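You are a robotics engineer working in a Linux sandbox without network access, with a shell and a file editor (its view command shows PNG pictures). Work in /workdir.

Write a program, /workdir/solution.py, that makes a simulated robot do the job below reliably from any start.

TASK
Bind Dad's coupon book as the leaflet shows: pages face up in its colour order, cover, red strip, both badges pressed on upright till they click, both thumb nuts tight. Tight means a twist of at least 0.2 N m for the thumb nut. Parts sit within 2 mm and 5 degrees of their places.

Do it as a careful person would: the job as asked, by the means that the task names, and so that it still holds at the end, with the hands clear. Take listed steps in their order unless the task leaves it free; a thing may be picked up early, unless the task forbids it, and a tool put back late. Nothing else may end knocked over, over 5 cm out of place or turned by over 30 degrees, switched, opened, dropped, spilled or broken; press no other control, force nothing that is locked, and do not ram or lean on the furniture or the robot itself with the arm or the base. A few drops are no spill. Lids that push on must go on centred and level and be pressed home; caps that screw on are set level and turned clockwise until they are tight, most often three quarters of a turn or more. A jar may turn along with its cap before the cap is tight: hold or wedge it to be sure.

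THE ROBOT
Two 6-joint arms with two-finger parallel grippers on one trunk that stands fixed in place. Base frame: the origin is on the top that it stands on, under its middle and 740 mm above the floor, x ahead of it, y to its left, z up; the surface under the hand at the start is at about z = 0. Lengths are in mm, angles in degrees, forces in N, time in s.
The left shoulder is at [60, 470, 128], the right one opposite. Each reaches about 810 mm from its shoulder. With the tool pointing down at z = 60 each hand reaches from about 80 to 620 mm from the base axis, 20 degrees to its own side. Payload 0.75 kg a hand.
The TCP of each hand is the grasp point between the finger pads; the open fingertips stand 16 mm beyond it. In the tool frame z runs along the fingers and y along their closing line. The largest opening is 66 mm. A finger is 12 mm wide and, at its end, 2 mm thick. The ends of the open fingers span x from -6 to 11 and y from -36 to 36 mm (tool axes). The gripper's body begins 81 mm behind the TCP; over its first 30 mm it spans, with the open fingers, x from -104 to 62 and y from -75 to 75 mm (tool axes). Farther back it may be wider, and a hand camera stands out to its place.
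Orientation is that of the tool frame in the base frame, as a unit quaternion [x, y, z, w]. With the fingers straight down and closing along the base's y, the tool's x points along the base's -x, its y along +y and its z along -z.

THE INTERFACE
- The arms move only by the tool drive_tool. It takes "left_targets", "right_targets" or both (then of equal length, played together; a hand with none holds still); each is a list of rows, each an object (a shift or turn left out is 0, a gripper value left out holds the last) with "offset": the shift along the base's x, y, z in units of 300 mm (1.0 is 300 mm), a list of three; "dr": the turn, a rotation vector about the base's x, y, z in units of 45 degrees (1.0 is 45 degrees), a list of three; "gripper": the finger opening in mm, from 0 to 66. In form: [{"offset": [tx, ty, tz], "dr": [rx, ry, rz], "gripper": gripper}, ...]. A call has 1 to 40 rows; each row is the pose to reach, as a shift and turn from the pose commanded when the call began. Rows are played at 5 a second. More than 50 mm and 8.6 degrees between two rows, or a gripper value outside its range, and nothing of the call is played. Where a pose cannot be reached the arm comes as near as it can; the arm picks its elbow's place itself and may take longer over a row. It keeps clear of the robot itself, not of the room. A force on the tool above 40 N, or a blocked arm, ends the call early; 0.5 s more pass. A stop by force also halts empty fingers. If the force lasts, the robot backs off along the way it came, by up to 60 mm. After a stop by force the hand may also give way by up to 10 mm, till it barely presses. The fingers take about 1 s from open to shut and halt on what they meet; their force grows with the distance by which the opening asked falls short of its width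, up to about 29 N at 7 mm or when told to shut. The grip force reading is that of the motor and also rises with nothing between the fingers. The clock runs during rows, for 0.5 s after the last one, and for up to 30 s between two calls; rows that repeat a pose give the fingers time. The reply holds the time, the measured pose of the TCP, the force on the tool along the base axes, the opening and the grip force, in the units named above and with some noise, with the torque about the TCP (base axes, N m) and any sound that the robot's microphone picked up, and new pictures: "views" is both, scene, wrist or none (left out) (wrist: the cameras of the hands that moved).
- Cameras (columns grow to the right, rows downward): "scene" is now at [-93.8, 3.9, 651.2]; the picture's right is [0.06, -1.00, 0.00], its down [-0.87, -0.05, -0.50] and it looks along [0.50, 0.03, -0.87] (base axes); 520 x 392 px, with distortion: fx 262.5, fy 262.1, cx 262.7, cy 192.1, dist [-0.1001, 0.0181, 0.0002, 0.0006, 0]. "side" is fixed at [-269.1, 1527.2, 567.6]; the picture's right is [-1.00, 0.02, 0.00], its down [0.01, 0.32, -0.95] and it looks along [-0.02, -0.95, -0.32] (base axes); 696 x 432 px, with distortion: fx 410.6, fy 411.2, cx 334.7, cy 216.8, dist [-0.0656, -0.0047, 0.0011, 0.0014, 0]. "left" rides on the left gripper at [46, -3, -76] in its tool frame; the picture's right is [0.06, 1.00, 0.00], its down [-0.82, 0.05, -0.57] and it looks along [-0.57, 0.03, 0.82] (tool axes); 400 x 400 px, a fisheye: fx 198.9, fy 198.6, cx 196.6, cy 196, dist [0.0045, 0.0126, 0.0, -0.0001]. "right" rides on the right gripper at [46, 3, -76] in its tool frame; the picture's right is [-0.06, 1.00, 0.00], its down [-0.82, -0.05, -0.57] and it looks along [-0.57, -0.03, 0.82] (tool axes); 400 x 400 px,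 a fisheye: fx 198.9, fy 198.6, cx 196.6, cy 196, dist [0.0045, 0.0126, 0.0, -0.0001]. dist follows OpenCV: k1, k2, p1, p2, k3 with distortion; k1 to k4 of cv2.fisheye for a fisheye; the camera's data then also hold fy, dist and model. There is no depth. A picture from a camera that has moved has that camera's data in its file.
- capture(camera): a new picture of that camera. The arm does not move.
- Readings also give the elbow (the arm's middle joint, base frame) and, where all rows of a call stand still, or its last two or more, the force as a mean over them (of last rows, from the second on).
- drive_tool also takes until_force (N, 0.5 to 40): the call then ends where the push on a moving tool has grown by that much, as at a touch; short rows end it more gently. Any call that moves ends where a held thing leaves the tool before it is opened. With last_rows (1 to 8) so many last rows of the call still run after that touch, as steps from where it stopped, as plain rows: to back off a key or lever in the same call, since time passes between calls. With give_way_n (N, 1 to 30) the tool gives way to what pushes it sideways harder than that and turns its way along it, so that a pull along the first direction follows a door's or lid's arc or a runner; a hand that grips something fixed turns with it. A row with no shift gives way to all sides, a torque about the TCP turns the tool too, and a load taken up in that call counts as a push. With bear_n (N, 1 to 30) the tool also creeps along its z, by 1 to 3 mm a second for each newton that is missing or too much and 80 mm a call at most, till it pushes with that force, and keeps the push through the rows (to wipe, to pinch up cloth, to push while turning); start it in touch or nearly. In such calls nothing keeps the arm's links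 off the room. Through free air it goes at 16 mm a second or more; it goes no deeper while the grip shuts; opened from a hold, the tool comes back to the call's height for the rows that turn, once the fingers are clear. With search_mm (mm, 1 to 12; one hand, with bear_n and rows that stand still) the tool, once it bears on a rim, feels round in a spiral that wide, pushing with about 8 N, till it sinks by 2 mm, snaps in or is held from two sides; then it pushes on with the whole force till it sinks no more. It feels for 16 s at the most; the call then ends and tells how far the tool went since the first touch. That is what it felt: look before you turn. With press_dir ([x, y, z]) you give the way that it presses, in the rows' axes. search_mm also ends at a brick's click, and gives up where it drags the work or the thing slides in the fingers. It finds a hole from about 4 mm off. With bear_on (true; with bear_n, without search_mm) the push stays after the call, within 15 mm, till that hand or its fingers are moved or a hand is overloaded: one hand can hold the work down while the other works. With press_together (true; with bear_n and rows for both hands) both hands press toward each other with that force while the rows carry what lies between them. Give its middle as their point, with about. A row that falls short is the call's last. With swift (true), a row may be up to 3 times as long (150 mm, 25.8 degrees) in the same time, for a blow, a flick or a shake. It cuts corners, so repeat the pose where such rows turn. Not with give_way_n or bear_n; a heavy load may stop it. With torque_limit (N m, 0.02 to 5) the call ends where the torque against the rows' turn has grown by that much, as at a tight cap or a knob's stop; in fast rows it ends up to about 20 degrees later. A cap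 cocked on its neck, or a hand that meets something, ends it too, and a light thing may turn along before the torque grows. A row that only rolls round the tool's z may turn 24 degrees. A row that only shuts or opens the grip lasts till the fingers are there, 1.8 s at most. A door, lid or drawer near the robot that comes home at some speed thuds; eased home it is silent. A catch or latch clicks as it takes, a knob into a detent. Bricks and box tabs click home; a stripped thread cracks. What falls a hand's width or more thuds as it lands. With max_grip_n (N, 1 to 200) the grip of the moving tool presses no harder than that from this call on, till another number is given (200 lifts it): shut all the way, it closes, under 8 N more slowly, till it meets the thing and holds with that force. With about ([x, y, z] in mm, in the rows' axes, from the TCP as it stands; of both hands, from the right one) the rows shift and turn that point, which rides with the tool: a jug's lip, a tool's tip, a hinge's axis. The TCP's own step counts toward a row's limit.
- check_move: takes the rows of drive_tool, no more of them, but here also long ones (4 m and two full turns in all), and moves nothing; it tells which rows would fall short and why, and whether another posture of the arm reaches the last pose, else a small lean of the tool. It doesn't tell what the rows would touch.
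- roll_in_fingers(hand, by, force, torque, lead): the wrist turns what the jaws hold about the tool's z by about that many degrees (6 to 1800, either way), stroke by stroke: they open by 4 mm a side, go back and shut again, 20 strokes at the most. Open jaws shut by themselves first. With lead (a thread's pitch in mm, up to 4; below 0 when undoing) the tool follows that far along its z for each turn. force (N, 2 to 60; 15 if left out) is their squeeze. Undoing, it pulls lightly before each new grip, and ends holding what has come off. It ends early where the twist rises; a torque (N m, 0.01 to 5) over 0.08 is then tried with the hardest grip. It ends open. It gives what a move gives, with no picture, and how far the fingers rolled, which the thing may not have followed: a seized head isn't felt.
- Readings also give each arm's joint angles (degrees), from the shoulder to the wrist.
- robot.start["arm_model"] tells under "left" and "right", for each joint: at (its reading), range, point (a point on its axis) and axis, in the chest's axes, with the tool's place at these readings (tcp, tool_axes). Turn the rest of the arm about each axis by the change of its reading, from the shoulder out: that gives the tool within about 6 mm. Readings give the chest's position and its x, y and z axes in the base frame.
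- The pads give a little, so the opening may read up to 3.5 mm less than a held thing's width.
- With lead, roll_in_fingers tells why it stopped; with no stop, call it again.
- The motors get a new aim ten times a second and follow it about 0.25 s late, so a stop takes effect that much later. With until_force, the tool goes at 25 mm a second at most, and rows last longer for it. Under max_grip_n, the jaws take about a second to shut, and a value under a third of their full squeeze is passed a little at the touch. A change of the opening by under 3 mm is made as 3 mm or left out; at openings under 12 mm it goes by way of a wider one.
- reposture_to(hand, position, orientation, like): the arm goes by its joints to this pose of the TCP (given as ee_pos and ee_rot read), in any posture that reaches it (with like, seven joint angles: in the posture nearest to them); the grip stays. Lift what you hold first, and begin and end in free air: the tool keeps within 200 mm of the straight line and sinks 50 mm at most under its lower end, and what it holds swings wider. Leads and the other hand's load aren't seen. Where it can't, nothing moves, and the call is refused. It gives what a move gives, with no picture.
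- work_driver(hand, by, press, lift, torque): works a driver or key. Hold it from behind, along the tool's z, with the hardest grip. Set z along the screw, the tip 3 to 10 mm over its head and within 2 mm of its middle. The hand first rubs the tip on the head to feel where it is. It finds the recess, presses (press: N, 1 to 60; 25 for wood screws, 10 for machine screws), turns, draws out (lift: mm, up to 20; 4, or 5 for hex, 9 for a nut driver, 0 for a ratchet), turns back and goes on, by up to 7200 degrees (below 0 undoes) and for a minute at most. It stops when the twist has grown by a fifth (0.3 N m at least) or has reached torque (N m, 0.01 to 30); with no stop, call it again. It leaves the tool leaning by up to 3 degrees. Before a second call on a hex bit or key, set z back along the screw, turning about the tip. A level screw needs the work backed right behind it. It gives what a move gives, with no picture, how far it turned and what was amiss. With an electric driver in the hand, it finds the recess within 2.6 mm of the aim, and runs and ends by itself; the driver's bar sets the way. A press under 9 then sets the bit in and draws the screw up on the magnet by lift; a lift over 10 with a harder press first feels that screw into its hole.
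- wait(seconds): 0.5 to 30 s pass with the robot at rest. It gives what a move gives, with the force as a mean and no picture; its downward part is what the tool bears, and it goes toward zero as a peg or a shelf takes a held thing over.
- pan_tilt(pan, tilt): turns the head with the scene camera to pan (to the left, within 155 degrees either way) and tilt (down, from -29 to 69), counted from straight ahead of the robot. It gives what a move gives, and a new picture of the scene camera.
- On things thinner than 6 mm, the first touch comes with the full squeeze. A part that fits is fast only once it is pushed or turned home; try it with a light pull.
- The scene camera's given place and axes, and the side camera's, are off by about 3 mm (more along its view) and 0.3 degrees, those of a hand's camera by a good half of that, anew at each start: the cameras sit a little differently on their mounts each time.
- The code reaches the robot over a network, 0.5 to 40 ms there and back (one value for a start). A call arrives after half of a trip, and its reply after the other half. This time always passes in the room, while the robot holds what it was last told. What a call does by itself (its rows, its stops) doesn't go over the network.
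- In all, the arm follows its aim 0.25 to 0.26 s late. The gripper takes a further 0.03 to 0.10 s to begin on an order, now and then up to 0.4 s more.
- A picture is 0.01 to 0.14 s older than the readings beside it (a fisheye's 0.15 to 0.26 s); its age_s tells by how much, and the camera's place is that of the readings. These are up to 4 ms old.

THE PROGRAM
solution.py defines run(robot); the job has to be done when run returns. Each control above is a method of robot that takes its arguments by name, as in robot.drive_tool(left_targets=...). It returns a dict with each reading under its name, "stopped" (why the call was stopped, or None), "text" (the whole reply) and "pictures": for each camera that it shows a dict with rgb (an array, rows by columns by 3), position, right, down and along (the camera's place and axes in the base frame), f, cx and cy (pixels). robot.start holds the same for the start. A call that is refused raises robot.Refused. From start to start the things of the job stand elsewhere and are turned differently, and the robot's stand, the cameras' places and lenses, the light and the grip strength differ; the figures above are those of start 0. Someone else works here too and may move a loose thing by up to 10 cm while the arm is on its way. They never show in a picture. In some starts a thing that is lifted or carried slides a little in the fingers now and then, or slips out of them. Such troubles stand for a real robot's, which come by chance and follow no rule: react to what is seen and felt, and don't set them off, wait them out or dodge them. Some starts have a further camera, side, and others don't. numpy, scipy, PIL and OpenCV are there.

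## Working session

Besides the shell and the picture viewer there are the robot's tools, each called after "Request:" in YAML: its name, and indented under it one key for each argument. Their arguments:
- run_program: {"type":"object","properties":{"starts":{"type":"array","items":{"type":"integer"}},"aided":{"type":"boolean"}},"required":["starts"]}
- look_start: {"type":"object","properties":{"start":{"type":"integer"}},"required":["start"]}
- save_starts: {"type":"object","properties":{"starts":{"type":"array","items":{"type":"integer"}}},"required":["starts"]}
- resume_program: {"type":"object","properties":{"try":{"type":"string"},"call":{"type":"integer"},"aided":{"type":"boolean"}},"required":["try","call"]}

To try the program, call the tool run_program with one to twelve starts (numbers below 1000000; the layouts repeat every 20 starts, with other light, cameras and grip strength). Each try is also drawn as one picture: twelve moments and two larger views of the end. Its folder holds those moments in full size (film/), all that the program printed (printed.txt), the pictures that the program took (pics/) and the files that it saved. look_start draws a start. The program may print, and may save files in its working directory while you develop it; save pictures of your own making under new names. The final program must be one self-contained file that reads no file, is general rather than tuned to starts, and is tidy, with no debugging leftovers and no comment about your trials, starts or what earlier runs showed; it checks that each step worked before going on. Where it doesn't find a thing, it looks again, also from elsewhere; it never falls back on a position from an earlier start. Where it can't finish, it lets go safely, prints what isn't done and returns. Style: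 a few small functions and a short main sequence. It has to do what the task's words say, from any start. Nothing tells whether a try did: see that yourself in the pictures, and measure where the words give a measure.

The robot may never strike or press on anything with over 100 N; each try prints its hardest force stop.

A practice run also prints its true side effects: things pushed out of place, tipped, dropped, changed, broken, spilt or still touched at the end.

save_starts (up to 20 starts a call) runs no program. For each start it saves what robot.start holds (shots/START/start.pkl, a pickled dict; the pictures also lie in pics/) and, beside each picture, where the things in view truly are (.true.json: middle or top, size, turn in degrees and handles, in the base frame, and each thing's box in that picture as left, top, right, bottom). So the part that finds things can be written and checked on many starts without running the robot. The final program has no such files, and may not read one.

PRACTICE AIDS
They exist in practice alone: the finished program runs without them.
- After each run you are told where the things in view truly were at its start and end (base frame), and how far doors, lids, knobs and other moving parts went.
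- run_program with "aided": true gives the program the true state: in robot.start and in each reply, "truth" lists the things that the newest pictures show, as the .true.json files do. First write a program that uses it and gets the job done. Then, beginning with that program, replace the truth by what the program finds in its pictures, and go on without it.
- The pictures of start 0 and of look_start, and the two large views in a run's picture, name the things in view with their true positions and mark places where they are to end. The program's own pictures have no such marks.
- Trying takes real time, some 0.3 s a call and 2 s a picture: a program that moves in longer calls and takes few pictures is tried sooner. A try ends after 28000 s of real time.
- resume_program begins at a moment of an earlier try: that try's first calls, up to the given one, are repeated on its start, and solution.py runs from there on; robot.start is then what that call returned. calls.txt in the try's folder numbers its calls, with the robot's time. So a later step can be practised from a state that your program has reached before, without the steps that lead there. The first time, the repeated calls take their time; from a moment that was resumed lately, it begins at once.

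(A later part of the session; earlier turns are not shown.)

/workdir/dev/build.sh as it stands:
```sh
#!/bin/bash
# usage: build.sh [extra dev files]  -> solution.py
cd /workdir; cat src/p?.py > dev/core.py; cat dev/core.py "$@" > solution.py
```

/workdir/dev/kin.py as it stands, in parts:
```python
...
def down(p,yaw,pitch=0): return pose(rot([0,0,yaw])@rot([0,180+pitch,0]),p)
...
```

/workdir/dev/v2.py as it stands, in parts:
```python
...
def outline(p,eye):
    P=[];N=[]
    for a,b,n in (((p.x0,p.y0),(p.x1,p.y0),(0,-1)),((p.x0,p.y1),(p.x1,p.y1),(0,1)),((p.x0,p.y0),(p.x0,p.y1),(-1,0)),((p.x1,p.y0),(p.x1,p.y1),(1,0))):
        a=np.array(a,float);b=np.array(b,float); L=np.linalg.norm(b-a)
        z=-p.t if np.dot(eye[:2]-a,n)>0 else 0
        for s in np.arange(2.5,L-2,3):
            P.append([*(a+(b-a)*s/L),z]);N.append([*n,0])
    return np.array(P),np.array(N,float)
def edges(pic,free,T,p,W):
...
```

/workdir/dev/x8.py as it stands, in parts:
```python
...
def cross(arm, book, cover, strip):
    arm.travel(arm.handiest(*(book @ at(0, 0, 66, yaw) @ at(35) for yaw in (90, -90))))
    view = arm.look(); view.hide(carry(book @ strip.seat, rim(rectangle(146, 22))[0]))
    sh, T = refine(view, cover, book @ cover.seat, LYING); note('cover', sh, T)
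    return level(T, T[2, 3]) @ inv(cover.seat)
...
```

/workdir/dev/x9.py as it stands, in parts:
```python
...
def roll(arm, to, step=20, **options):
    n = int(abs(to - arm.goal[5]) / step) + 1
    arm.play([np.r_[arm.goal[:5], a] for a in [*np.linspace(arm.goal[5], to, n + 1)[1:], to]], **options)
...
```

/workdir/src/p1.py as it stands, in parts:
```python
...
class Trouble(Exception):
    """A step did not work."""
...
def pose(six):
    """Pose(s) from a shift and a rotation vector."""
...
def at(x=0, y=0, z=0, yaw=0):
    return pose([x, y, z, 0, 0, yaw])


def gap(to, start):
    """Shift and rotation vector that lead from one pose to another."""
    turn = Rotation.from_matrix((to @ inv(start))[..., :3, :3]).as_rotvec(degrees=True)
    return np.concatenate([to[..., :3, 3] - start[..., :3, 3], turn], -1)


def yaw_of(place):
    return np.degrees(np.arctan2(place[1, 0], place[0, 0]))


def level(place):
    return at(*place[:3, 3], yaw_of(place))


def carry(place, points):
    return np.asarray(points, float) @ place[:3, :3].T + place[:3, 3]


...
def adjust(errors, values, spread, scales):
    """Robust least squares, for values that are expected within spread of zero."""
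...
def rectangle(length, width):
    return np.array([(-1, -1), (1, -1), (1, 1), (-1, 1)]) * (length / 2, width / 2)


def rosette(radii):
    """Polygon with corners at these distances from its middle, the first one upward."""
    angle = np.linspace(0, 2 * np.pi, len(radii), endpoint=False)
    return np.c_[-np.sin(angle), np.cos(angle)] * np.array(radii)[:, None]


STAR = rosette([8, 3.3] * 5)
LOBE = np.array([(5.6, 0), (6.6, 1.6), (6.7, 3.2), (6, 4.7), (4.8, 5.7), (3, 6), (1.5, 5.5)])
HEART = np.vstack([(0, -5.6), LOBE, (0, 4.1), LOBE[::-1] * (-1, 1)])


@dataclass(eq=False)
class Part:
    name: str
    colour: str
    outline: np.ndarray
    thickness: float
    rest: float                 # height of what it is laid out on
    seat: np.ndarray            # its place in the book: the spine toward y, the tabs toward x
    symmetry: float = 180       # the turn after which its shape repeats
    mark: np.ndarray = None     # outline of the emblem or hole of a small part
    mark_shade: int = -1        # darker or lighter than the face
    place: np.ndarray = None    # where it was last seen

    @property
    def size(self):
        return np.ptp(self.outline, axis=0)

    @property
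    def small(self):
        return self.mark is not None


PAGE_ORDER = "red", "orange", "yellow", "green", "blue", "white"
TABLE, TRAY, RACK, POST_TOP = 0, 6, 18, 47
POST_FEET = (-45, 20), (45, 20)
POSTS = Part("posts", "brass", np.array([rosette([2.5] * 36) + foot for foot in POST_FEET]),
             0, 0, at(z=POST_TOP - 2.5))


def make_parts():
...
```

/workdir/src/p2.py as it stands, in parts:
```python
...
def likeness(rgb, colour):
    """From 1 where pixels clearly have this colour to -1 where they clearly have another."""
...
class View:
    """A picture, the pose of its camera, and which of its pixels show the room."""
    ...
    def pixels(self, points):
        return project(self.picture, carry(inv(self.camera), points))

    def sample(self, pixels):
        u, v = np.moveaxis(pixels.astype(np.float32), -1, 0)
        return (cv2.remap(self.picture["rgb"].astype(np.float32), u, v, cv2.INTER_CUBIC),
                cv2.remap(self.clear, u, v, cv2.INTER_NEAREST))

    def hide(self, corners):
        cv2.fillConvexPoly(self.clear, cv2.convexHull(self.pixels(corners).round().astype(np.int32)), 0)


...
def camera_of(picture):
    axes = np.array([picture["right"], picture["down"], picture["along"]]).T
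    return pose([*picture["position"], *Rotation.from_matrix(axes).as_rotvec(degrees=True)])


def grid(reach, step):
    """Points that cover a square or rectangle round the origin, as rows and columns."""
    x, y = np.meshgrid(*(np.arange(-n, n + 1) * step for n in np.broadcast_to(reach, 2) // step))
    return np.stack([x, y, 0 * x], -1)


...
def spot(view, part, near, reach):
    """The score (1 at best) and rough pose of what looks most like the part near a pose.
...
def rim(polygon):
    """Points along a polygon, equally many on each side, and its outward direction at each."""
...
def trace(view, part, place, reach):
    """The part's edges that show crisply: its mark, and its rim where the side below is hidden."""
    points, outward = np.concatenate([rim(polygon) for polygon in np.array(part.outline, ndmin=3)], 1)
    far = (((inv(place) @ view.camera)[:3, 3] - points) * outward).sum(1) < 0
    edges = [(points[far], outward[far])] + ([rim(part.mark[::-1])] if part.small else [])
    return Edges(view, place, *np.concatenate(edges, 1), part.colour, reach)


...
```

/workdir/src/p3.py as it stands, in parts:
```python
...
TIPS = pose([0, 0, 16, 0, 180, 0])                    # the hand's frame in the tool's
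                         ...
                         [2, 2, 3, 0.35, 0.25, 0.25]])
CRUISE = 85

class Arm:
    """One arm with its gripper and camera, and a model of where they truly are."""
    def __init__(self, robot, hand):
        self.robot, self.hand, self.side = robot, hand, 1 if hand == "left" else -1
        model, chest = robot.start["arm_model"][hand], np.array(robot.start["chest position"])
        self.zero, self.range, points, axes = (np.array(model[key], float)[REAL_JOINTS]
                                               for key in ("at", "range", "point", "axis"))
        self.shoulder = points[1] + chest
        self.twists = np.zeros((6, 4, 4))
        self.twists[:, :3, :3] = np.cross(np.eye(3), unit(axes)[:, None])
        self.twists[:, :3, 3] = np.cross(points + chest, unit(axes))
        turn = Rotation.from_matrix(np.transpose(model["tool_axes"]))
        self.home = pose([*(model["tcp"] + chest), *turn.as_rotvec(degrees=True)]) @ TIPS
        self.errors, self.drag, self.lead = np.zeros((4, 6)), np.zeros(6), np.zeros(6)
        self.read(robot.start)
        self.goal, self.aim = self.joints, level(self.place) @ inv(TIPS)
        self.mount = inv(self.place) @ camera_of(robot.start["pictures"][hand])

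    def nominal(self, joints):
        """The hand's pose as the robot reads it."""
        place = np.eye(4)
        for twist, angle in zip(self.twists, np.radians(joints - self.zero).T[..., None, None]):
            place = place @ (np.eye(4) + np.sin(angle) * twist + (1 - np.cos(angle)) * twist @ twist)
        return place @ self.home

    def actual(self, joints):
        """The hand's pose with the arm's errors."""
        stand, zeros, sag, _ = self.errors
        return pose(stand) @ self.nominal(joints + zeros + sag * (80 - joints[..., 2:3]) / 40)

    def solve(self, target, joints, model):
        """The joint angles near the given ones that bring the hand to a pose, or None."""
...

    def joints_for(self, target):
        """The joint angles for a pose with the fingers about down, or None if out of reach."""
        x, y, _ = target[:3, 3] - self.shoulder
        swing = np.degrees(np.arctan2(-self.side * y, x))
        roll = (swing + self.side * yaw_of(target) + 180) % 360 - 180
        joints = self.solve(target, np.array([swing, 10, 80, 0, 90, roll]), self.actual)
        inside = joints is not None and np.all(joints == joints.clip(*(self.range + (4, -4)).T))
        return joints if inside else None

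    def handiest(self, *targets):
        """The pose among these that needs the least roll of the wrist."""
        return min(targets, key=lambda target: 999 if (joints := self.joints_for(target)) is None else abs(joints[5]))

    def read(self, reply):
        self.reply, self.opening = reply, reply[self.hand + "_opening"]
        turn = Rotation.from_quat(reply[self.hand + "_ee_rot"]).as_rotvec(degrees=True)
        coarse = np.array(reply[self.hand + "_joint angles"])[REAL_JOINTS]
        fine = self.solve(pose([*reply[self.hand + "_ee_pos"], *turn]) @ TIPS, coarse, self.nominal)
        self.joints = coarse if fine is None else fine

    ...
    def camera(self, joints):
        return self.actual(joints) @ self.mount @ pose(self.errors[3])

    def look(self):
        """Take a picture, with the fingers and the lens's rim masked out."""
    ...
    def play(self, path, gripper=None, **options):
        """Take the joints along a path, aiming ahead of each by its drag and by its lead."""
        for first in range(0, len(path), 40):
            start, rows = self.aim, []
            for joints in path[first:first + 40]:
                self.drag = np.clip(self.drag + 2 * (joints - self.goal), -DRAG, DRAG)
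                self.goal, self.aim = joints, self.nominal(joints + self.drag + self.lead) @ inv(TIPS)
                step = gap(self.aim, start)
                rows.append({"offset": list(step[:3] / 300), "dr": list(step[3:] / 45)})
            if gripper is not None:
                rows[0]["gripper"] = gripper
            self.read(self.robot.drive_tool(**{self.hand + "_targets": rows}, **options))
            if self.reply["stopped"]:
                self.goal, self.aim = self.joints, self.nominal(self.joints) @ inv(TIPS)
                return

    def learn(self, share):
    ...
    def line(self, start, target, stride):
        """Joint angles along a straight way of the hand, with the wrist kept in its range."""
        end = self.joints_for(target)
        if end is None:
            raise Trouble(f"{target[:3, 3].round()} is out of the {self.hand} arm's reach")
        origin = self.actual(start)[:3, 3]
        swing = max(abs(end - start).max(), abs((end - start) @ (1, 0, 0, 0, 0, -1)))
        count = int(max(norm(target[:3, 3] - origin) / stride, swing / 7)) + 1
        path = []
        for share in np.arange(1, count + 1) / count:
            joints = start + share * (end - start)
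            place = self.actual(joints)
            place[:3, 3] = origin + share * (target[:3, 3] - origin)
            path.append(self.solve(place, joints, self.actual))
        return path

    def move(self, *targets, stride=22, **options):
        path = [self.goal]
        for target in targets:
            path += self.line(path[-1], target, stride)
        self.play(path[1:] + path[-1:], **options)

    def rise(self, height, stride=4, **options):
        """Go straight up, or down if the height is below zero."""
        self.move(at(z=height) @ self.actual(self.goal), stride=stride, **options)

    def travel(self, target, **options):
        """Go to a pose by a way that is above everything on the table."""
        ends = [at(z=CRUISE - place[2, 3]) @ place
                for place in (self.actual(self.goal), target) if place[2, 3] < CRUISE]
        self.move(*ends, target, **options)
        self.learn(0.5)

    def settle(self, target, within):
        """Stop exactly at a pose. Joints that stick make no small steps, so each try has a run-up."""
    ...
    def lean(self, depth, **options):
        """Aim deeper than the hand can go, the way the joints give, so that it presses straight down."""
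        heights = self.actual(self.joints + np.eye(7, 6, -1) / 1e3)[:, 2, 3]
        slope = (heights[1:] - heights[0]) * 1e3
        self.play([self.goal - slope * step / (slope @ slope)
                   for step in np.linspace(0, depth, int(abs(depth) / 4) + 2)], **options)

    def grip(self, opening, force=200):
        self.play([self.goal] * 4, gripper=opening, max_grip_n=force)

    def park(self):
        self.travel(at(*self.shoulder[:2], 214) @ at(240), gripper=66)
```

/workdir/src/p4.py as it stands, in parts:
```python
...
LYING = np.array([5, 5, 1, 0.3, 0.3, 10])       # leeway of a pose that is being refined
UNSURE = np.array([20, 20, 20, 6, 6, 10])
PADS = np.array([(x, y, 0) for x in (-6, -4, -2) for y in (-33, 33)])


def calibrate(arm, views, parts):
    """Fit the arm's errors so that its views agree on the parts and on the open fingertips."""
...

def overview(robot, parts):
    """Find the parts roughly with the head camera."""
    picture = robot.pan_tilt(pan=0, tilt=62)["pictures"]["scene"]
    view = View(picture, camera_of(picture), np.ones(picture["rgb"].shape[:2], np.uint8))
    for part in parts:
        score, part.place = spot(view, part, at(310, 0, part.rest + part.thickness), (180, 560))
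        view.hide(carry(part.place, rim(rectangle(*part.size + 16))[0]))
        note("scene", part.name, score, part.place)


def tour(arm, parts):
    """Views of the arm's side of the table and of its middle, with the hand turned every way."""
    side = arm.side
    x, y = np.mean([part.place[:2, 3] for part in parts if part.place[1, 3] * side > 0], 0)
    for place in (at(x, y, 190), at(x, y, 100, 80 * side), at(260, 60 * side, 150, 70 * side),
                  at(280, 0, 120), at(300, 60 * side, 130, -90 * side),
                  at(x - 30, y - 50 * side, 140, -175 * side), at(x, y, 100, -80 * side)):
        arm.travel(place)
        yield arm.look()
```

View /workdir/v/a.png

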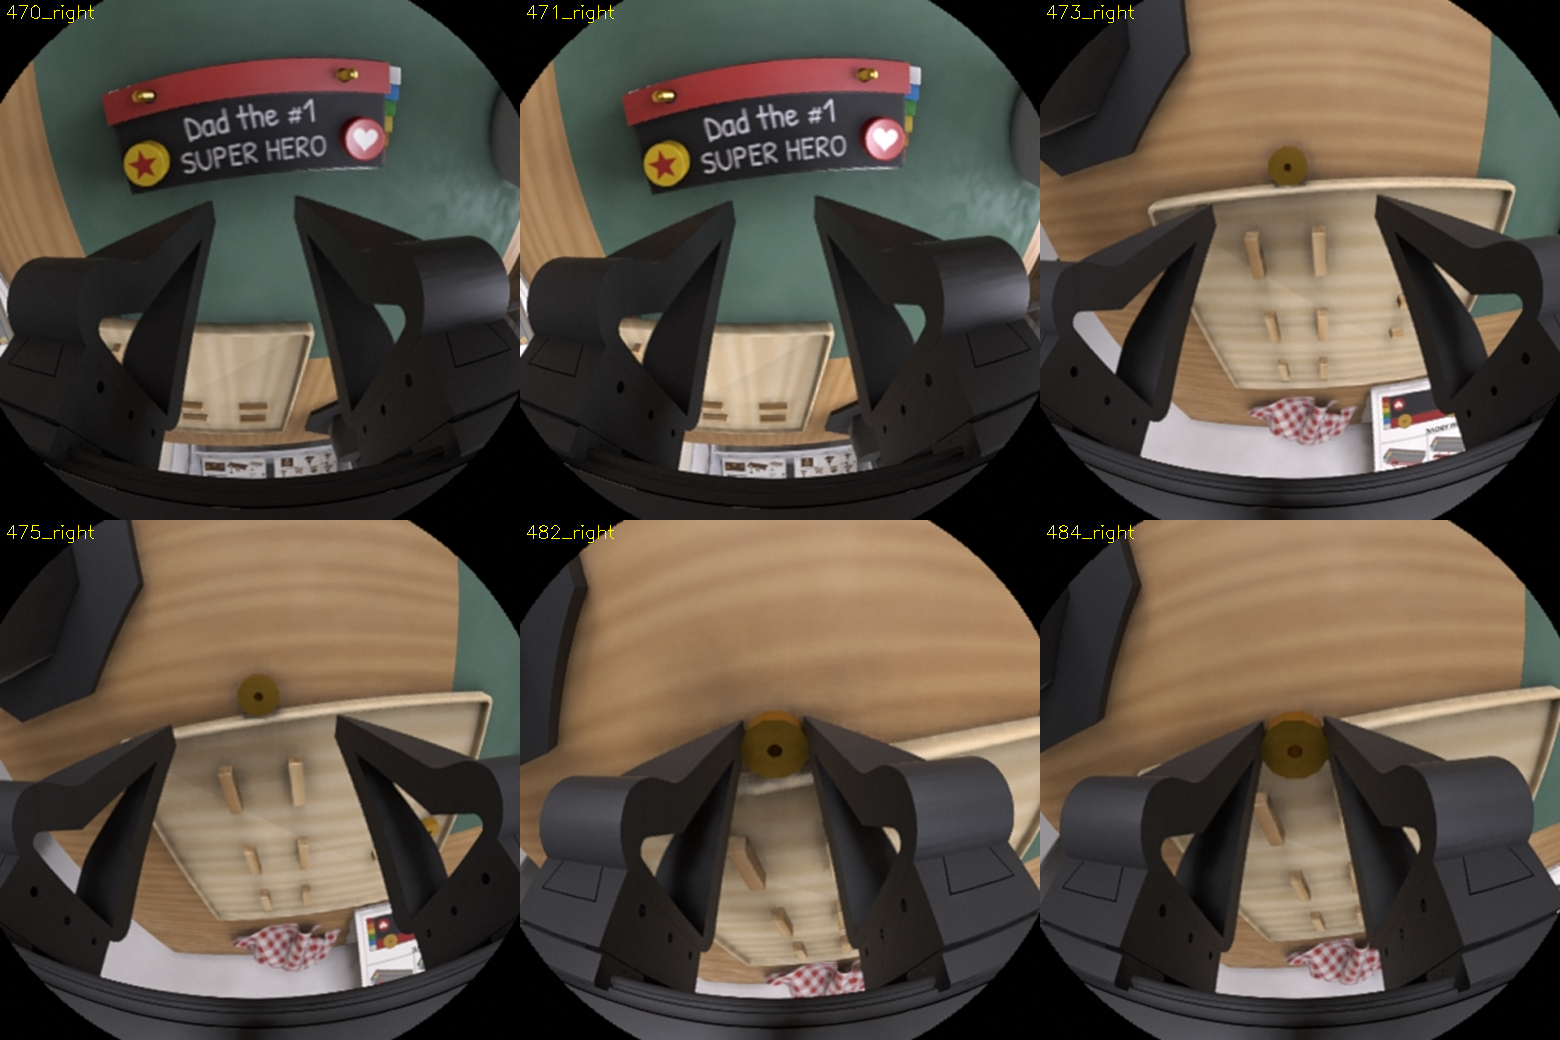

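```bash
cd /workdir && mkdir -p dev/old && cp src/p?.py dev/old/ && python3 - <<'EOF'
p='src/p1.py'; s=open(p).read()
a=s.index('def rosette')
s=s[:a]+'''def rosette(radii):
    """Polygon with corners at these distances from its middle, the first one along x."""
    angle = np.linspace(0, 2 * np.pi, len(radii), endpoint=False)
    return np.c_[np.cos(angle), np.sin(angle)] * np.array(radii)[:, None]


STAR = rosette([8, 3.3] * 5)
LOBE = np.array([(5.5, 1.5), (6, 3), (5.7, 4.8), (4.7, 6), (3.2, 6.7), (1.6, 6.6), (0, 5.6)])
HEART = np.vstack([(4.1, 0), LOBE, (-5.6, 0), LOBE[::-1] * (1, -1)])
PAGE_ORDER = "red", "orange", "yellow", "green", "blue", "white"
TABLE, TRAY, RACK, POST_TOP = 0, 6, 18, 47
POSTS = (-45, 20), (45, 20)


@dataclass(eq=False)
class Part:
    name: str
    colour: str
    outline: np.ndarray
    thickness: float
    rest: float                 # height of what it is laid out on
    seat: np.ndarray            # its place in the book, whose spine is toward y and tabs toward x
    symmetry: float = 180       # the turn after which its shape repeats
    mark: np.ndarray = None     # outline of the emblem or hole of a small part, upright along x
    mark_shade: int = -1        # darker or lighter than the face
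    place: np.ndarray = None    # where it was last seen

    @property
    def width(self):
        return np.ptp(self.outline[:, 1])

    @property
    def small(self):
        return self.mark is not None

    def corners(self, margin=0):
        flat = self.outline + margin * np.sign(self.outline)
        return carry(self.place, np.pad(flat, ((0, 0), (0, 1))))


def make_parts():
    board = Part("back board", "black", rectangle(152, 58), 8, TABLE, at(6, 0, 8))
    leaves = [Part(colour + " page", colour, rectangle(140, 58), 3, RACK, at(z=11 + 3 * index))
              for index, colour in enumerate(PAGE_ORDER)]
    leaves += [Part("cover", "black", rectangle(140, 58), 3, RACK, at(z=29)),
               Part("strip", "red", rectangle(140, 16), 5, RACK, at(0, 20, 34))]
    badges = [Part("star badge", "yellow", rosette([11] * 36), 9, TRAY, at(-54, -12, 38, 90), 72, STAR),
              Part("heart badge", "red", rosette([11] * 36), 9, TRAY, at(54, -12, 38, 90), 360, HEART, 1)]
    nuts = [Part(name, "brass", rosette([12.8] * 36), 14, TRAY, at(*post, 48), 1, rosette([2.8] * 12))
            for name, post in zip(("first thumb nut", "second thumb nut"), POSTS)]
    return board, leaves, badges, nuts


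class Book:
    """The parts that are in place, and those that are not yet."""

    def __init__(self, parts):
        self.bound, self.loose = [], parts
        self.site = at(235, np.mean([part.place[1, 3] for part in parts if not part.small]) / 3, 0, 180)

    @property
    def sheets(self):
        return [part for part in self.bound if not part.small]

    def seat(self, part):
        """Where a part belongs, going by where the top sheet was last seen."""
        if not self.bound:
            return self.site @ part.seat
        top = self.sheets[-1]
        return level(top.place) @ inv(top.seat) @ part.seat


'''
open(p,'w').write(s)

p='src/p2.py'; s=open(p).read()
s=s.replace("    points, outward = np.concatenate([rim(polygon) for polygon in np.array(part.outline, ndmin=3)], 1)\n","    points, outward = rim(part.outline)\n")
open(p,'w').write(s)

p='src/p3.py'; s=open(p).read()
a=s.index('    def handiest'); b=s.index('    def read(')
s=s[:a]+'''    def handiest(self, place):
        """A pose or its half turn, whichever needs less roll of the wrist."""
        return place @ at(yaw=180 * (abs(self.posture(place)[5]) > 90))

'''+s[b:]
a=s.index('    def joints_for'); b=s.index('    def handiest')
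s=s[:a]+'''    def posture(self, place):
        """Rough joint angles for a pose with the fingers down."""
        x, y, _ = place[:3, 3] - self.shoulder
        swing = np.degrees(np.arctan2(-self.side * y, x))
        return np.array([swing, 10, 80, 0, 90, (swing + self.side * yaw_of(place) + 180) % 360 - 180])

    def joints_for(self, place):
        joints = self.solve(place, self.posture(place), self.actual)
        if joints is None or np.any(joints != joints.clip(*(self.range + (4, -4)).T)):
            raise Trouble(f"{place[:3, 3].round()} is out of the {self.hand} arm's reach")
        return joints

'''+s[b:]
s=s.replace('''        end = self.joints_for(target)
        if end is None:
            raise Trouble(f"{target[:3, 3].round()} is out of the {self.hand} arm's reach")
        origin = self.actual(start)[:3, 3]
''','''        origin, end = self.actual(start)[:3, 3], self.joints_for(target)
''')
s=s.replace('''            if self.reply["stopped"]:
                self.goal, self.aim = self.joints, self.nominal(self.joints) @ inv(TIPS)
                return
''','''            if stop := self.reply["stopped"]:
                self.goal, self.aim = self.joints, self.nominal(self.joints) @ inv(TIPS)
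                if "left the tool" in stop or not options.keys() & {"torque_limit", "search_mm"}:
                    raise Trouble(stop)
''')
s=s.replace('''        self.mount = inv(self.place) @ camera_of(robot.start["pictures"][hand])
''','''        self.mount = inv(self.place) @ camera_of(robot.start["pictures"][hand])
        self.held = None        # pose of the part in the fingers, in the hand's frame
''')
s=s.replace('''    def grip(self, opening, force=200):
        self.play([self.goal] * 4, gripper=opening, max_grip_n=force)
''','''    def roll(self, angle, stride, **options):
        """Turn the wrist clockwise, which frees the other joints from their drag."""
        self.drag = np.zeros(6)
        end = self.goal - (0, 0, 0, 0, 0, self.side * angle)
        self.play([*np.linspace(self.goal, end, int(abs(angle) / stride) + 2), end], **options)

    def grip(self, opening):
        self.play([self.goal] * 4, gripper=min(opening, 66))
''')
s=s.replace("CRUISE = 85","CRUISE = 70")
open(p,'w').write(s)

p='src/p4.py'; s=open(p).read()
a=s.index('def overview')
head=s[:a].replace('''UNSURE = np.array([20, 20, 20, 6, 6, 10])
''','''UNSURE = np.array([20, 20, 20, 6, 6, 10])
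LEVEL = np.array([20, 20, 10, 0.3, 0.3, 10])
''')
s=head+'''def tour(arm, parts):
    """Views of the arm's side of the table and of its middle, with the hand turned every way."""
    side = arm.side
    x, y = np.mean([part.place[:2, 3] for part in parts if part.place[1, 3] * side > 0], 0)
    for place in (at(x, y, 190), at(x, y, 100, 80 * side), at(260, 60 * side, 150, 70 * side),
                  at(280, 0, 120), at(300, 60 * side, 130, -90 * side),
                  at(x - 30, y - 50 * side, 140, -175 * side), at(x, y, 100, -80 * side)):
        arm.travel(place)
        yield arm.look()


def head_view(robot):
    picture = robot.pan_tilt(pan=0, tilt=62)["pictures"]["scene"]
    return View(picture, camera_of(picture), np.ones(picture["rgb"].shape[:2], np.uint8))


def overview(view, parts):
    """Find the parts roughly."""
    for part in parts:
        score, place = spot(view, part, at(310, 0, part.rest + part.thickness), (180, 560))
        part.place = at(*place[:3, 3]) if part.small else place
        view.hide(part.corners(8))
        note("scene", part.name, score, part.place)


def survey(arms, parts):
    """Find the parts, and let each arm learn its errors from the sheets."""
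    sheets = [part for part in parts if not part.small]
    for arm in arms:
        arm.park()
    for arm in arms:
        for _ in range(3):
            overview(head_view(arm.robot), parts)
            learnt = calibrate(arm, list(tour(arm, sheets[1:])), sheets)
            arm.errors *= learnt
            arm.park()
            if learnt:
                break
        else:
            raise Trouble(f"the {arm.hand} hand's camera does not show the parts")


def sight(view, part, reach, spread):
    """Look for a part near its last place. If it shows clearly, note its place."""
    score, rough = spot(view, part, level(part.place), reach)
    share, place = refine(view, part, rough, spread)
    note("  see", part.name, score, share, place, gap(place, part.place))
    if seen := score > 0.3 and share > 0.6:
        part.place = place
    return seen


def right_way_round(views, part):
    """Of a sheet's pose and its half turn, that with the posts at the spine or the print below it."""
    def evidence(view, place):
        if part.name == "back board":
            tips = np.vstack([grid(2, 1) + (*post, POST_TOP - 3) for post in POSTS])
            rgb, clear = view.sample(view.pixels(carry(place @ inv(part.seat), tips)))
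            return ((likeness(rgb, "brass") + 1) * clear).mean()
        return view.sample(view.pixels(carry(place, grid((30, 6), 1) + (0, -17, 0))))[0].std((0, 1)).sum()

    note("  facing", [[round(float(evidence(view, place)), 2) for view in views] for place in (part.place, part.place @ at(yaw=180))])
    return max(part.place, part.place @ at(yaw=180), key=lambda place: sum(evidence(view, place) for view in views))


def measure(arm, part):
    """Measure a part's pose in two views that cross. Tells whether it was near its last place."""
    spread, sightings = LEVEL if part.small else UNSURE, []
    for yaw, shift in (90, 35), (0, 10), (45, 25), (135, 0):
        arm.travel(arm.handiest(level(part.place) @ at(yaw=yaw)) @ at(shift, 0, 55), gripper=66)
        view = arm.look()
        if sight(view, part, 60, spread):
            sightings = sightings[-1:] + [trace(view, part, part.place, 2)]
        if len(sightings) == 2:
            def misses(six):
                return np.concatenate([edges.misses(part.place @ pose(six)) for edges in sightings])
            change = adjust(misses, np.zeros(6), spread, (10, 5, 2, 1, 0.5))
            note(" measured", part.name, np.mean(abs(misses(change)) < 1), (part.place @ pose(change))[:3, 3], yaw_of(part.place @ pose(change)), (part.place @ pose(change))[2, :2] * 57.3)
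            if np.mean(abs(misses(change)) < 1) > 0.6:
                part.place = part.place @ pose(change)
                if np.ptp(part.corners()[:, 2]) < 4:
                    part.place = level(part.place)
                if part.width > 50:
                    part.place = right_way_round([edges.view for edges in sightings], part)
                return True
    return False


def locate(arm, part, book):
    """Measure a part. If it has moved, look for it from higher up and with the head camera."""
    last = at(*part.place[:2, 3], TRAY + part.thickness)
    for attempt in range(5):
        if measure(arm, part):
            return
        if attempt % 2:
            arm.park()
            view = head_view(arm.robot)
        else:
            arm.travel(arm.handiest(last @ at(yaw=45 * attempt)) @ at(-20, 0, 170))
            view = arm.look()
        for other in book.loose + book.sheets[-2:] * (part in book.loose):
            if other is not part:
                view.hide(other.corners(5))
        score, part.place = spot(view, part, last, 130 + 40 * attempt)
        note("SEARCH", part.name, score, part.place)
    raise Trouble(f"the {part.name} is not to be seen")


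'''
open(p,'w').write(s)

open('src/p5.py','w').write('''# ---------------------------------------------------------------- handling

SHEET_IN_HAND = np.array([5, 2, 3, 2, 6, 2])
DISC_IN_HAND = np.array([0.1, 2, 5, 0.3, 0.3, 3])
NUDGES = (0, 0), (0, 0), (0.9, 0), (-0.9, 0), (0, 0.9), (0, -0.9)
TIGHT = 0.35        # N m, with a margin over the 0.2 that is asked


def close_on(arm, part, hand, depth):
    """Grip a part this far below its top, after a last look that it is still there."""
    arm.move(hand @ at(z=8), gripper=min(66, part.width + 14))
    arm.settle(hand @ at(z=8), 1.5)
    if not sight(arm.look(), part, 10, LYING) or abs((inv(arm.place) @ part.place)[:2, 3]).max() > 3.5:
        raise Trouble(f"the {part.name} has moved")
    arm.rise(-8 - depth)
    arm.held = inv(arm.place) @ part.place
    arm.grip(0)
    note(" gripped", part.name, arm.opening, arm.held)
    if abs(arm.opening + 1.5 - part.width) > 3:
        raise Trouble(f"the fingers missed the {part.name}")


def check_grip(arm, part, spread=None):
    """See how a part sits in the fingers. Gives the view, with the part masked out."""
    view = arm.look()
    if spread is None:
        spread = DISC_IN_HAND if part.small else SHEET_IN_HAND
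    share, place = refine(view, part, arm.place @ arm.held, spread)
    note("  held", part.name, share, inv(arm.place) @ place)
    if share > 0.5:
        arm.held = inv(arm.place) @ place
    if arm.opening < 5:
        raise Trouble(f"the {part.name} has slipped out")
    part.place = arm.place @ arm.held
    view.hide(part.corners(1))
    return view


def pick(arm, part):
    on_rack = abs(part.corners()[:, 2] - part.thickness - RACK).max() < 2.2
    depth = 10 if on_rack and not part.small else min(part.thickness - 0.5, 9)
    close_on(arm, part, arm.handiest(part.place), depth)
    if part.small:
        check_grip(arm, part, LYING)
    arm.rise(25, 6)


def release(arm, part):
    part.place, arm.held = arm.place @ arm.held, None
    arm.grip(part.width + 10)
    arm.rise(30, 6)


def lay(arm, part, place):
    """Set a held part down on the table or a tray."""
    arm.travel(at(z=15) @ place @ inv(arm.held))
    check_grip(arm, part)
    arm.move(at(z=-1) @ place @ inv(arm.held), stride=3)
    release(arm, part)


def sight_book(arm, part, book):
    """Look past the held part at the book, from across it. Gives the view."""
    top = book.sheets[-1]
    arm.travel(arm.handiest(book.seat(top) @ inv(top.seat) @ at(z=66, yaw=90)) @ at(30))
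    view = check_grip(arm, part)
    if not sight(view, top, 10, LYING * (1, 1, 0.3, 1, 1, 1)):
        raise Trouble("the book has moved")
    return view


def offer(arm, place, travel):
    """Bring the held part exactly to a place, and then straight down."""
    arm.move(at(z=12) @ place @ inv(arm.held))
    arm.settle(place @ inv(arm.held), 0.5)
    arm.rise(-travel, 3)


def press(arm, depth):
    """Press down on what the hand touches, and ease off again. Tells whether it clicked."""
    rest = arm.goal
    arm.lean(depth)
    clicked = "heard" in arm.reply
    arm.play(np.linspace(arm.goal, rest, 4))
    return clicked or "heard" in arm.reply


# ------------------------------------------------------------------- steps

def lay_board(arm, board, book):
    """Lay the back board where both hands reach it."""
    lay(arm, board, book.seat(board))


def onto_posts(arm, part, book):
    """Lower a leaf or a nut until the posts have entered its holes."""
    for nudge in NUDGES:
        sight_book(arm, part, book)
        above = book.seat(part) @ at(*nudge, POST_TOP + 1 + part.thickness - part.seat[2, 3])
        if part.small:
            above = arm.handiest(above)
            arm.held = at(*arm.held[:3, 3])
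        offer(arm, above, 8)
        check_grip(arm, part)
        note(" PROBE", part.name, gap(part.place, above))
        if gap(part.place, above)[2] < -5:
            return
        arm.rise(15)
    raise Trouble(f"the {part.name} does not go onto the posts")


def add_leaf(arm, leaf, book):
    """Thread a leaf, and let it go when the fingers are just over the stack."""
    onto_posts(arm, leaf, book)
    for _ in range(5):
        way = arm.place[2, 3] - book.sheets[-1].place[2, 3] - 1.5
        note("  down", way, gap(arm.place, arm.actual(arm.goal)))
        if way < 1.5 or gap(arm.place, arm.actual(arm.goal))[2] > 6:
            break
        arm.rise(-min(way, 9), 3)
    release(arm, leaf)
    leaf.place = book.seat(leaf)
    for _ in range(2):
        if not measure(arm, leaf) or seated(leaf, book):
            return
        spine = arm.handiest(leaf.place @ inv(leaf.seat) @ at(0, 18, leaf.seat[2, 3]))
        arm.move(level(spine) @ at(z=12), gripper=0)
        arm.settle(level(spine) @ at(z=8), 1.5)
        arm.rise(-8)
        press(arm, 10)
        arm.rise(30, 6)
        leaf.place = book.seat(leaf)


def add_badge(arm, badge, book):
    """Press a badge onto its stud on the cover until it clicks."""
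    cover, strip = book.sheets[-2:]
    for _ in range(3):
        view = sight_book(arm, badge, book)
        view.hide(strip.corners(3))
        share, cover.place = refine(view, cover, book.seat(cover), LYING * (1, 1, 0.3, 1, 1, 1))
        note("  cover", share, gap(cover.place, book.seat(cover)))
        offer(arm, level(cover.place) @ inv(cover.seat) @ badge.seat @ at(z=7), 8)
        clicked = "heard" in arm.reply or press(arm, 22)
        note(" PRESSED", clicked, arm.place @ arm.held)
        if not clicked:
            arm.play([arm.goal] * 3, bear_n=25, search_mm=4)
            clicked = "heard" in arm.reply
        if clicked:
            return release(arm, badge)
        arm.rise(15)
    raise Trouble(f"the {badge.name} does not click on")


def add_nut(arm, nut, book):
    """Set a nut on its post and start it on the thread."""
    onto_posts(arm, nut, book)
    arm.rise(-3)
    arm.lean(6)
    arm.roll(160 + arm.side * arm.goal[5], 15)
    arm.lean(-4)
    release(arm, nut)


def twist(arm, nut, angle, stride, push, limit):
    """Turn a nut in a fresh grip, pressing the book down. Tells whether the twist reached the limit."""
    hand = at(*nut.place[:3, 3])
    hand = hand @ at(yaw=160 - arm.side * arm.posture(hand)[5])
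    arm.move(hand @ at(z=15))
    close_on(arm, nut, hand, 7)
    arm.lean(push)
    note("  rolling", arm.place[:3, 3], arm.reply[arm.hand + "_ft_force"], arm.reply[arm.hand + "_torque"], arm.joints[5])
    arm.roll(angle, stride, torque_limit=limit)
    stop = arm.reply["stopped"]
    note("  rolled", arm.place[:3, 3], arm.reply[arm.hand + "_ft_force"], arm.reply[arm.hand + "_torque"], arm.joints[5])
    if not stop:
        arm.lean(4 - push)
    height = nut.place[2, 3]
    release(arm, nut)
    nut.place = at(*nut.place[:2, 3], height - 0.6 * (not stop))
    return stop


def tighten(arm, nut):
    """Spin a nut down onto the strip, then twist it tight."""
    if not (any(twist(arm, nut, 320, 15, 6, 0.12) for _ in range(12))
            and any(twist(arm, nut, 90, 5, push, TIGHT) for push in (14, 18, 22))):
        raise Trouble(f"the {nut.name} does not get tight")


def seated(part, book):
    """Whether a part lies on its posts or stud; a nut has 4 mm of thread still to go."""
    seat = book.seat(part)
    x, y, _, _, _, yaw = gap(part.place, seat)
    note(" SEATED?", part.name, gap(part.place, seat))
    yaw = (yaw + part.symmetry / 2) % part.symmetry - part.symmetry / 2
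    return norm([x, y]) < 7 and abs(yaw) < 5 and (part.corners()[:, 2] - seat[2, 3]).max() < (7 if part.colour == "brass" else 2.2)


def let_go(arm, part, place):
    """After trouble, lay back what the hand still holds, and get clear."""
    if arm.held is not None:
        if abs(arm.opening + 1.5 - part.width) < 3:
            return lay(arm, part, place)
        release(arm, part)


def fit(arms, part, book, step):
    """Bring a part into its place by a step, and see that it sits there."""
    for _ in range(5):
        arm = min(arms, key=lambda arm: norm(arm.shoulder - part.place[:3, 3]))
        note("=====", part.name, arm.hand, arm.reply["clock"])
        for other in arms:
            if other is not arm and other.place[2, 3] < 190:
                other.park()
        origin = part.place
        try:
            if book.bound and (arm.place[2, 3] > 190 or _):
                locate(arm, book.sheets[-1], book)
            locate(arm, part, book)
            if not seated(part, book):
                origin = part.place
                pick(arm, part)
                step(arm, part, book)
                if step is not add_leaf:
                    locate(arm, part, book)
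            if seated(part, book):
                return arm
        except Trouble as trouble:
            print(f"{part.name}: {trouble}")
            let_go(arm, part, origin)
    raise Trouble(f"the {part.name} does not get into its place")


def run(robot):
    arms = Arm(robot, "left"), Arm(robot, "right")
    board, leaves, badges, nuts = make_parts()
    loose = [board, *leaves, *badges, *nuts]
    try:
        survey(arms, loose)
        book = Book(loose)
        for parts, step in ([board], lay_board), (leaves, add_leaf), (badges, add_badge), (nuts, add_nut):
            for part in parts:
                checkpoint(arms, book)
                arm = fit(arms, part, book, step)
                if part in nuts:
                    tighten(arm, part)
                book.bound.append(loose.pop(0))
        print("The book is bound.")
    except (Trouble, robot.Refused) as trouble:
        print(f"Not done: {', '.join(part.name for part in loose)} ({trouble}).")
    for arm in arms:
        arm.park()
''')
EOF
cat > dev/hook.py <<'EOF'


import pickle, traceback
np.set_printoptions(precision=2, suppress=True, linewidth=200)
LOG = []; NOTES = []; CHECK = {}; KNOWN = ['', 'clock', 'chest position', 'chest axes', 'head pan, tilt', 'truth', 'pictures', 'text', 'stopped', 'stops so far']
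def note(*a):
    NOTES.append(' '.join(str(x) for x in [len(LOG), *[gap(x, np.eye(4)) if getattr(x, "shape", 0) == (4, 4) else round(float(x), 2) if isinstance(x, (float, np.floating)) else x for x in a]]))
_print = print
def print(*a): note('PRINT', *a); _print(*[str(x)[:110] for x in a])
def checkpoint(arms, book):
    L = lambda a: None if a is None else np.round(a, 6).tolist()
    CHECK[len(book.bound)] = dict(call=len(LOG), bound=len(book.bound), site=L(book.site), places=[L(p.place) for p in book.bound + book.loose],
        arms=[{k: L(getattr(a, k)) for k in ('errors', 'mount', 'drag', 'lead', 'goal', 'aim')} for a in arms])
    note('CHECKPOINT', len(book.bound))
FITS = []; _refine = refine
def refine(view, part, guess, spread):
    out = _refine(view, part, guess, spread)
    FITS.append((len(LOG), dict(picture=view.picture, camera=view.camera.copy(), clear=np.packbits(view.clear), joints=view.joints), part.name, guess, spread, out)); return out
class Spy:
    def __init__(s, robot): s.robot, s.start, s.Refused = robot, robot.start, robot.Refused
    def __getattr__(s, name):
        def call(**kw):
            r = getattr(s.robot, name)(**kw); LOG.append((name, kw, r))
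            if r['stopped']: note('STOPPED', r['stopped'])
            for l in r['text'].split('\n'):
                if l.split(':')[0] not in KNOWN and not l.startswith(('left_', 'right_', 'stopped')) and 'picture' not in l and 'joints allow' not in l: note('TEXT', l[:300])
            return r
        return call
_run = run
def run(robot):
    try: _run(Spy(robot))
    except Exception: note(traceback.format_exc()); _print(traceback.format_exc()[-400:])
    finally:
        pickle.dump((robot.start, LOG, FITS), open('log.pkl', 'wb')); pickle.dump(CHECK, open('check.pkl', 'wb')); open('notes.txt', 'w').write('\n'.join(NOTES) + '\n')
EOF
dev/build.sh dev/hook.py; python3 -c "import solution"; df -h /workdir | tail -1; du -sh runs/013_start3
```

```text
/dev/vda        252G  2.3G   79G   3% /
118M	runs/013_start3
```

Request:
run_program:
  starts: [5,8]
  aided: true

```text
start 5: the program ran to its end; ended at 387 s after 169 calls; force stops 0; side effects: none; picture: runs/024_start5/film.png
truly, at the start (base frame, mm): book back board middle [269.0, -111.0, 23.0], turned 163.0 degrees; coupon page middle [350.0, 271.0, 20.0], turned -87.0 degrees; coupon page middle [392.0, 134.0, 20.0], turned 3.0 degrees; coupon page middle [448.0, -431.0, 20.0], turned -90.0 degrees; coupon page middle [260.0, 267.0, 20.0], turned -87.0 degrees; coupon page middle [268.0, -432.0, 20.0], turned -90.0 degrees; coupon page middle [440.0, 275.0, 20.0], turned -87.0 degrees; book front board middle [358.0, -426.0, 22.0], turned -90.0 degrees; spine strip middle [357.0, -319.0, 21.0], turned 0.0 degrees; star badge middle [256.0, 128.0, 11.0], turned -87.0 degrees; thumb nut middle [242.0, -272.0, 13.0], turned -115.0 degrees; heart badge middle [457.0, -267.0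, 11.0], turned -90.0 degrees; thumb nut middle [352.0, -268.0, 13.0], turned -90.0 degrees; cover tray middle [357.0, -381.0, 9.0], turned -90.0 degrees; page tray middle [352.0, 227.0, 9.0], turned -87.0 degrees; coupon book leaflet middle [620.0, -69.0, 133.0], turned -89.0 degrees
truly, at the end (base frame, mm): book back board middle [235.0, -32.0, 23.0], turned -180.0 degrees; coupon page middle [346.0, 274.0, 20.0], turned -87.0 degrees; coupon page middle [392.0, 134.0, 20.0], turned 3.0 degrees; coupon page middle [448.0, -431.0, 20.0], turned -90.0 degrees; coupon page middle [260.0, 267.0, 20.0], turned -87.0 degrees; coupon page middle [268.0, -432.0, 20.0], turned -90.0 degrees; coupon page middle [440.0, 275.0, 20.0], turned -87.0 degrees; book front board middle [358.0, -426.0, 22.0], turned -90.0 degrees; spine strip middle [357.0, -319.0, 21.0], turned 0.0 degrees; star badge middle [256.0, 128.0, 11.0], turned -87.0 degrees; thumb nut middle [242.0, -272.0, 13.0], turned -115.0 degrees; heart badge middle [457.0, -267.0, 11.0], turned -90.0 degrees; thumb nut middle [352.0, -268.0, 13.0], turned -90.0 degrees; cover tray middle [357.0, -381.0, 9.0], turned -90.0 degrees; page tray middle [352.0, 227.0, 9.0], turned -87.0 degrees; napkin middle [642.0, -424.0, 22.0], its own corners [[614.0, -323.0, 1.0], [655.0, -447.0, 1.0], [661.0, -528.0, 1.0], [585.0, -359.0, 1.0]], 24% lying open
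truly, parts that move: blue gift mailer right front ear turns from 90 (shut) to 0 (open) degrees: -0 at the start, -0 to -0 on the way, -0 at the end
red page: the book has moved
red page: the book has moved
red page: the book has moved
red page: the book has moved
red page: the book has moved
Not done: red page, orange page, yellow page, green page, blue page, white page, cover, strip, star badge, hea

start 8: the program ran to its end; ended at 377 s after 166 calls; force stops 0; side effects: none; picture: runs/024_start8/film.png
truly, at the start (base frame, mm): book back board middle [377.0, 4.0, 23.0], turned -47.0 degrees; coupon page middle [334.0, 357.0, 20.0], turned -97.0 degrees; coupon page middle [354.0, 215.0, 20.0], turned -7.0 degrees; coupon page middle [445.0, -331.0, 20.0], turned -90.0 degrees; coupon page middle [245.0, 368.0, 20.0], turned -97.0 degrees; coupon page middle [265.0, -331.0, 20.0], turned -90.0 degrees; coupon page middle [424.0, 347.0, 20.0], turned -97.0 degrees; book front board middle [355.0, -325.0, 22.0], turned -90.0 degrees; spine strip middle [355.0, -218.0, 21.0], turned 0.0 degrees; star badge middle [219.0, 231.0, 11.0], turned -97.0 degrees; thumb nut middle [296.0, -165.0, 13.0], turned 30.0 degrees; heart badge middle [455.0, -167.0, 11.0], turned -90.0 degrees; thumb nut middle [350.0, -167.0, 13.0], turned -90.0 degrees; page tray middle [329.0, 313.0, 9.0], turned -97.0 degrees; cover tray middle [355.0, -280.0, 9.0], turned -90.0 degrees; coupon book leaflet middle [615.0, 20.0, 133.0], turned -90.0 degrees
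truly, at the end (base frame, mm): book back board middle [239.0, 9.0, 23.0], turned -179.0 degrees; coupon page middle [331.0, 360.0, 20.0], turned -96.0 degrees; coupon page middle [354.0, 215.0, 20.0], turned -7.0 degrees; coupon page middle [445.0, -331.0, 20.0], turned -90.0 degrees; coupon page middle [245.0, 368.0, 20.0], turned -97.0 degrees; coupon page middle [265.0, -331.0, 20.0], turned -90.0 degrees; coupon page middle [424.0, 347.0, 20.0], turned -97.0 degrees; book front board middle [355.0, -325.0, 22.0], turned -90.0 degrees; spine strip middle [355.0, -218.0, 21.0], turned 0.0 degrees; star badge middle [219.0, 231.0, 11.0], turned -97.0 degrees; thumb nut middle [296.0, -165.0, 13.0], turned 30.0 degrees; heart badge middle [455.0, -167.0, 11.0], turned -90.0 degrees; thumb nut middle [350.0, -167.0, 13.0], turned -90.0 degrees; page tray middle [329.0, 313.0, 9.0], turned -97.0 degrees; cover tray middle [355.0, -280.0, 9.0], turned -90.0 degrees; red t-shirt middle [629.0, 410.0, 35.0], its own corners (two of the hem, then the upper outer ends) [[548.0, 415.0, 2.0], [624.0, 433.0, 1.0], [645.0, 312.0, 1.0], [568.0, 483.0, 3.0]], the middle of its top edge [721.0, 357.0, 2.0], 17% lying open
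red page: the book has moved
red page: the book has moved
red page: the book has moved
red page: the book has moved
red page: the book has moved
Not done: red page, orange page, yellow page, green page, blue page, white page, cover, strip, star badge, hea
```

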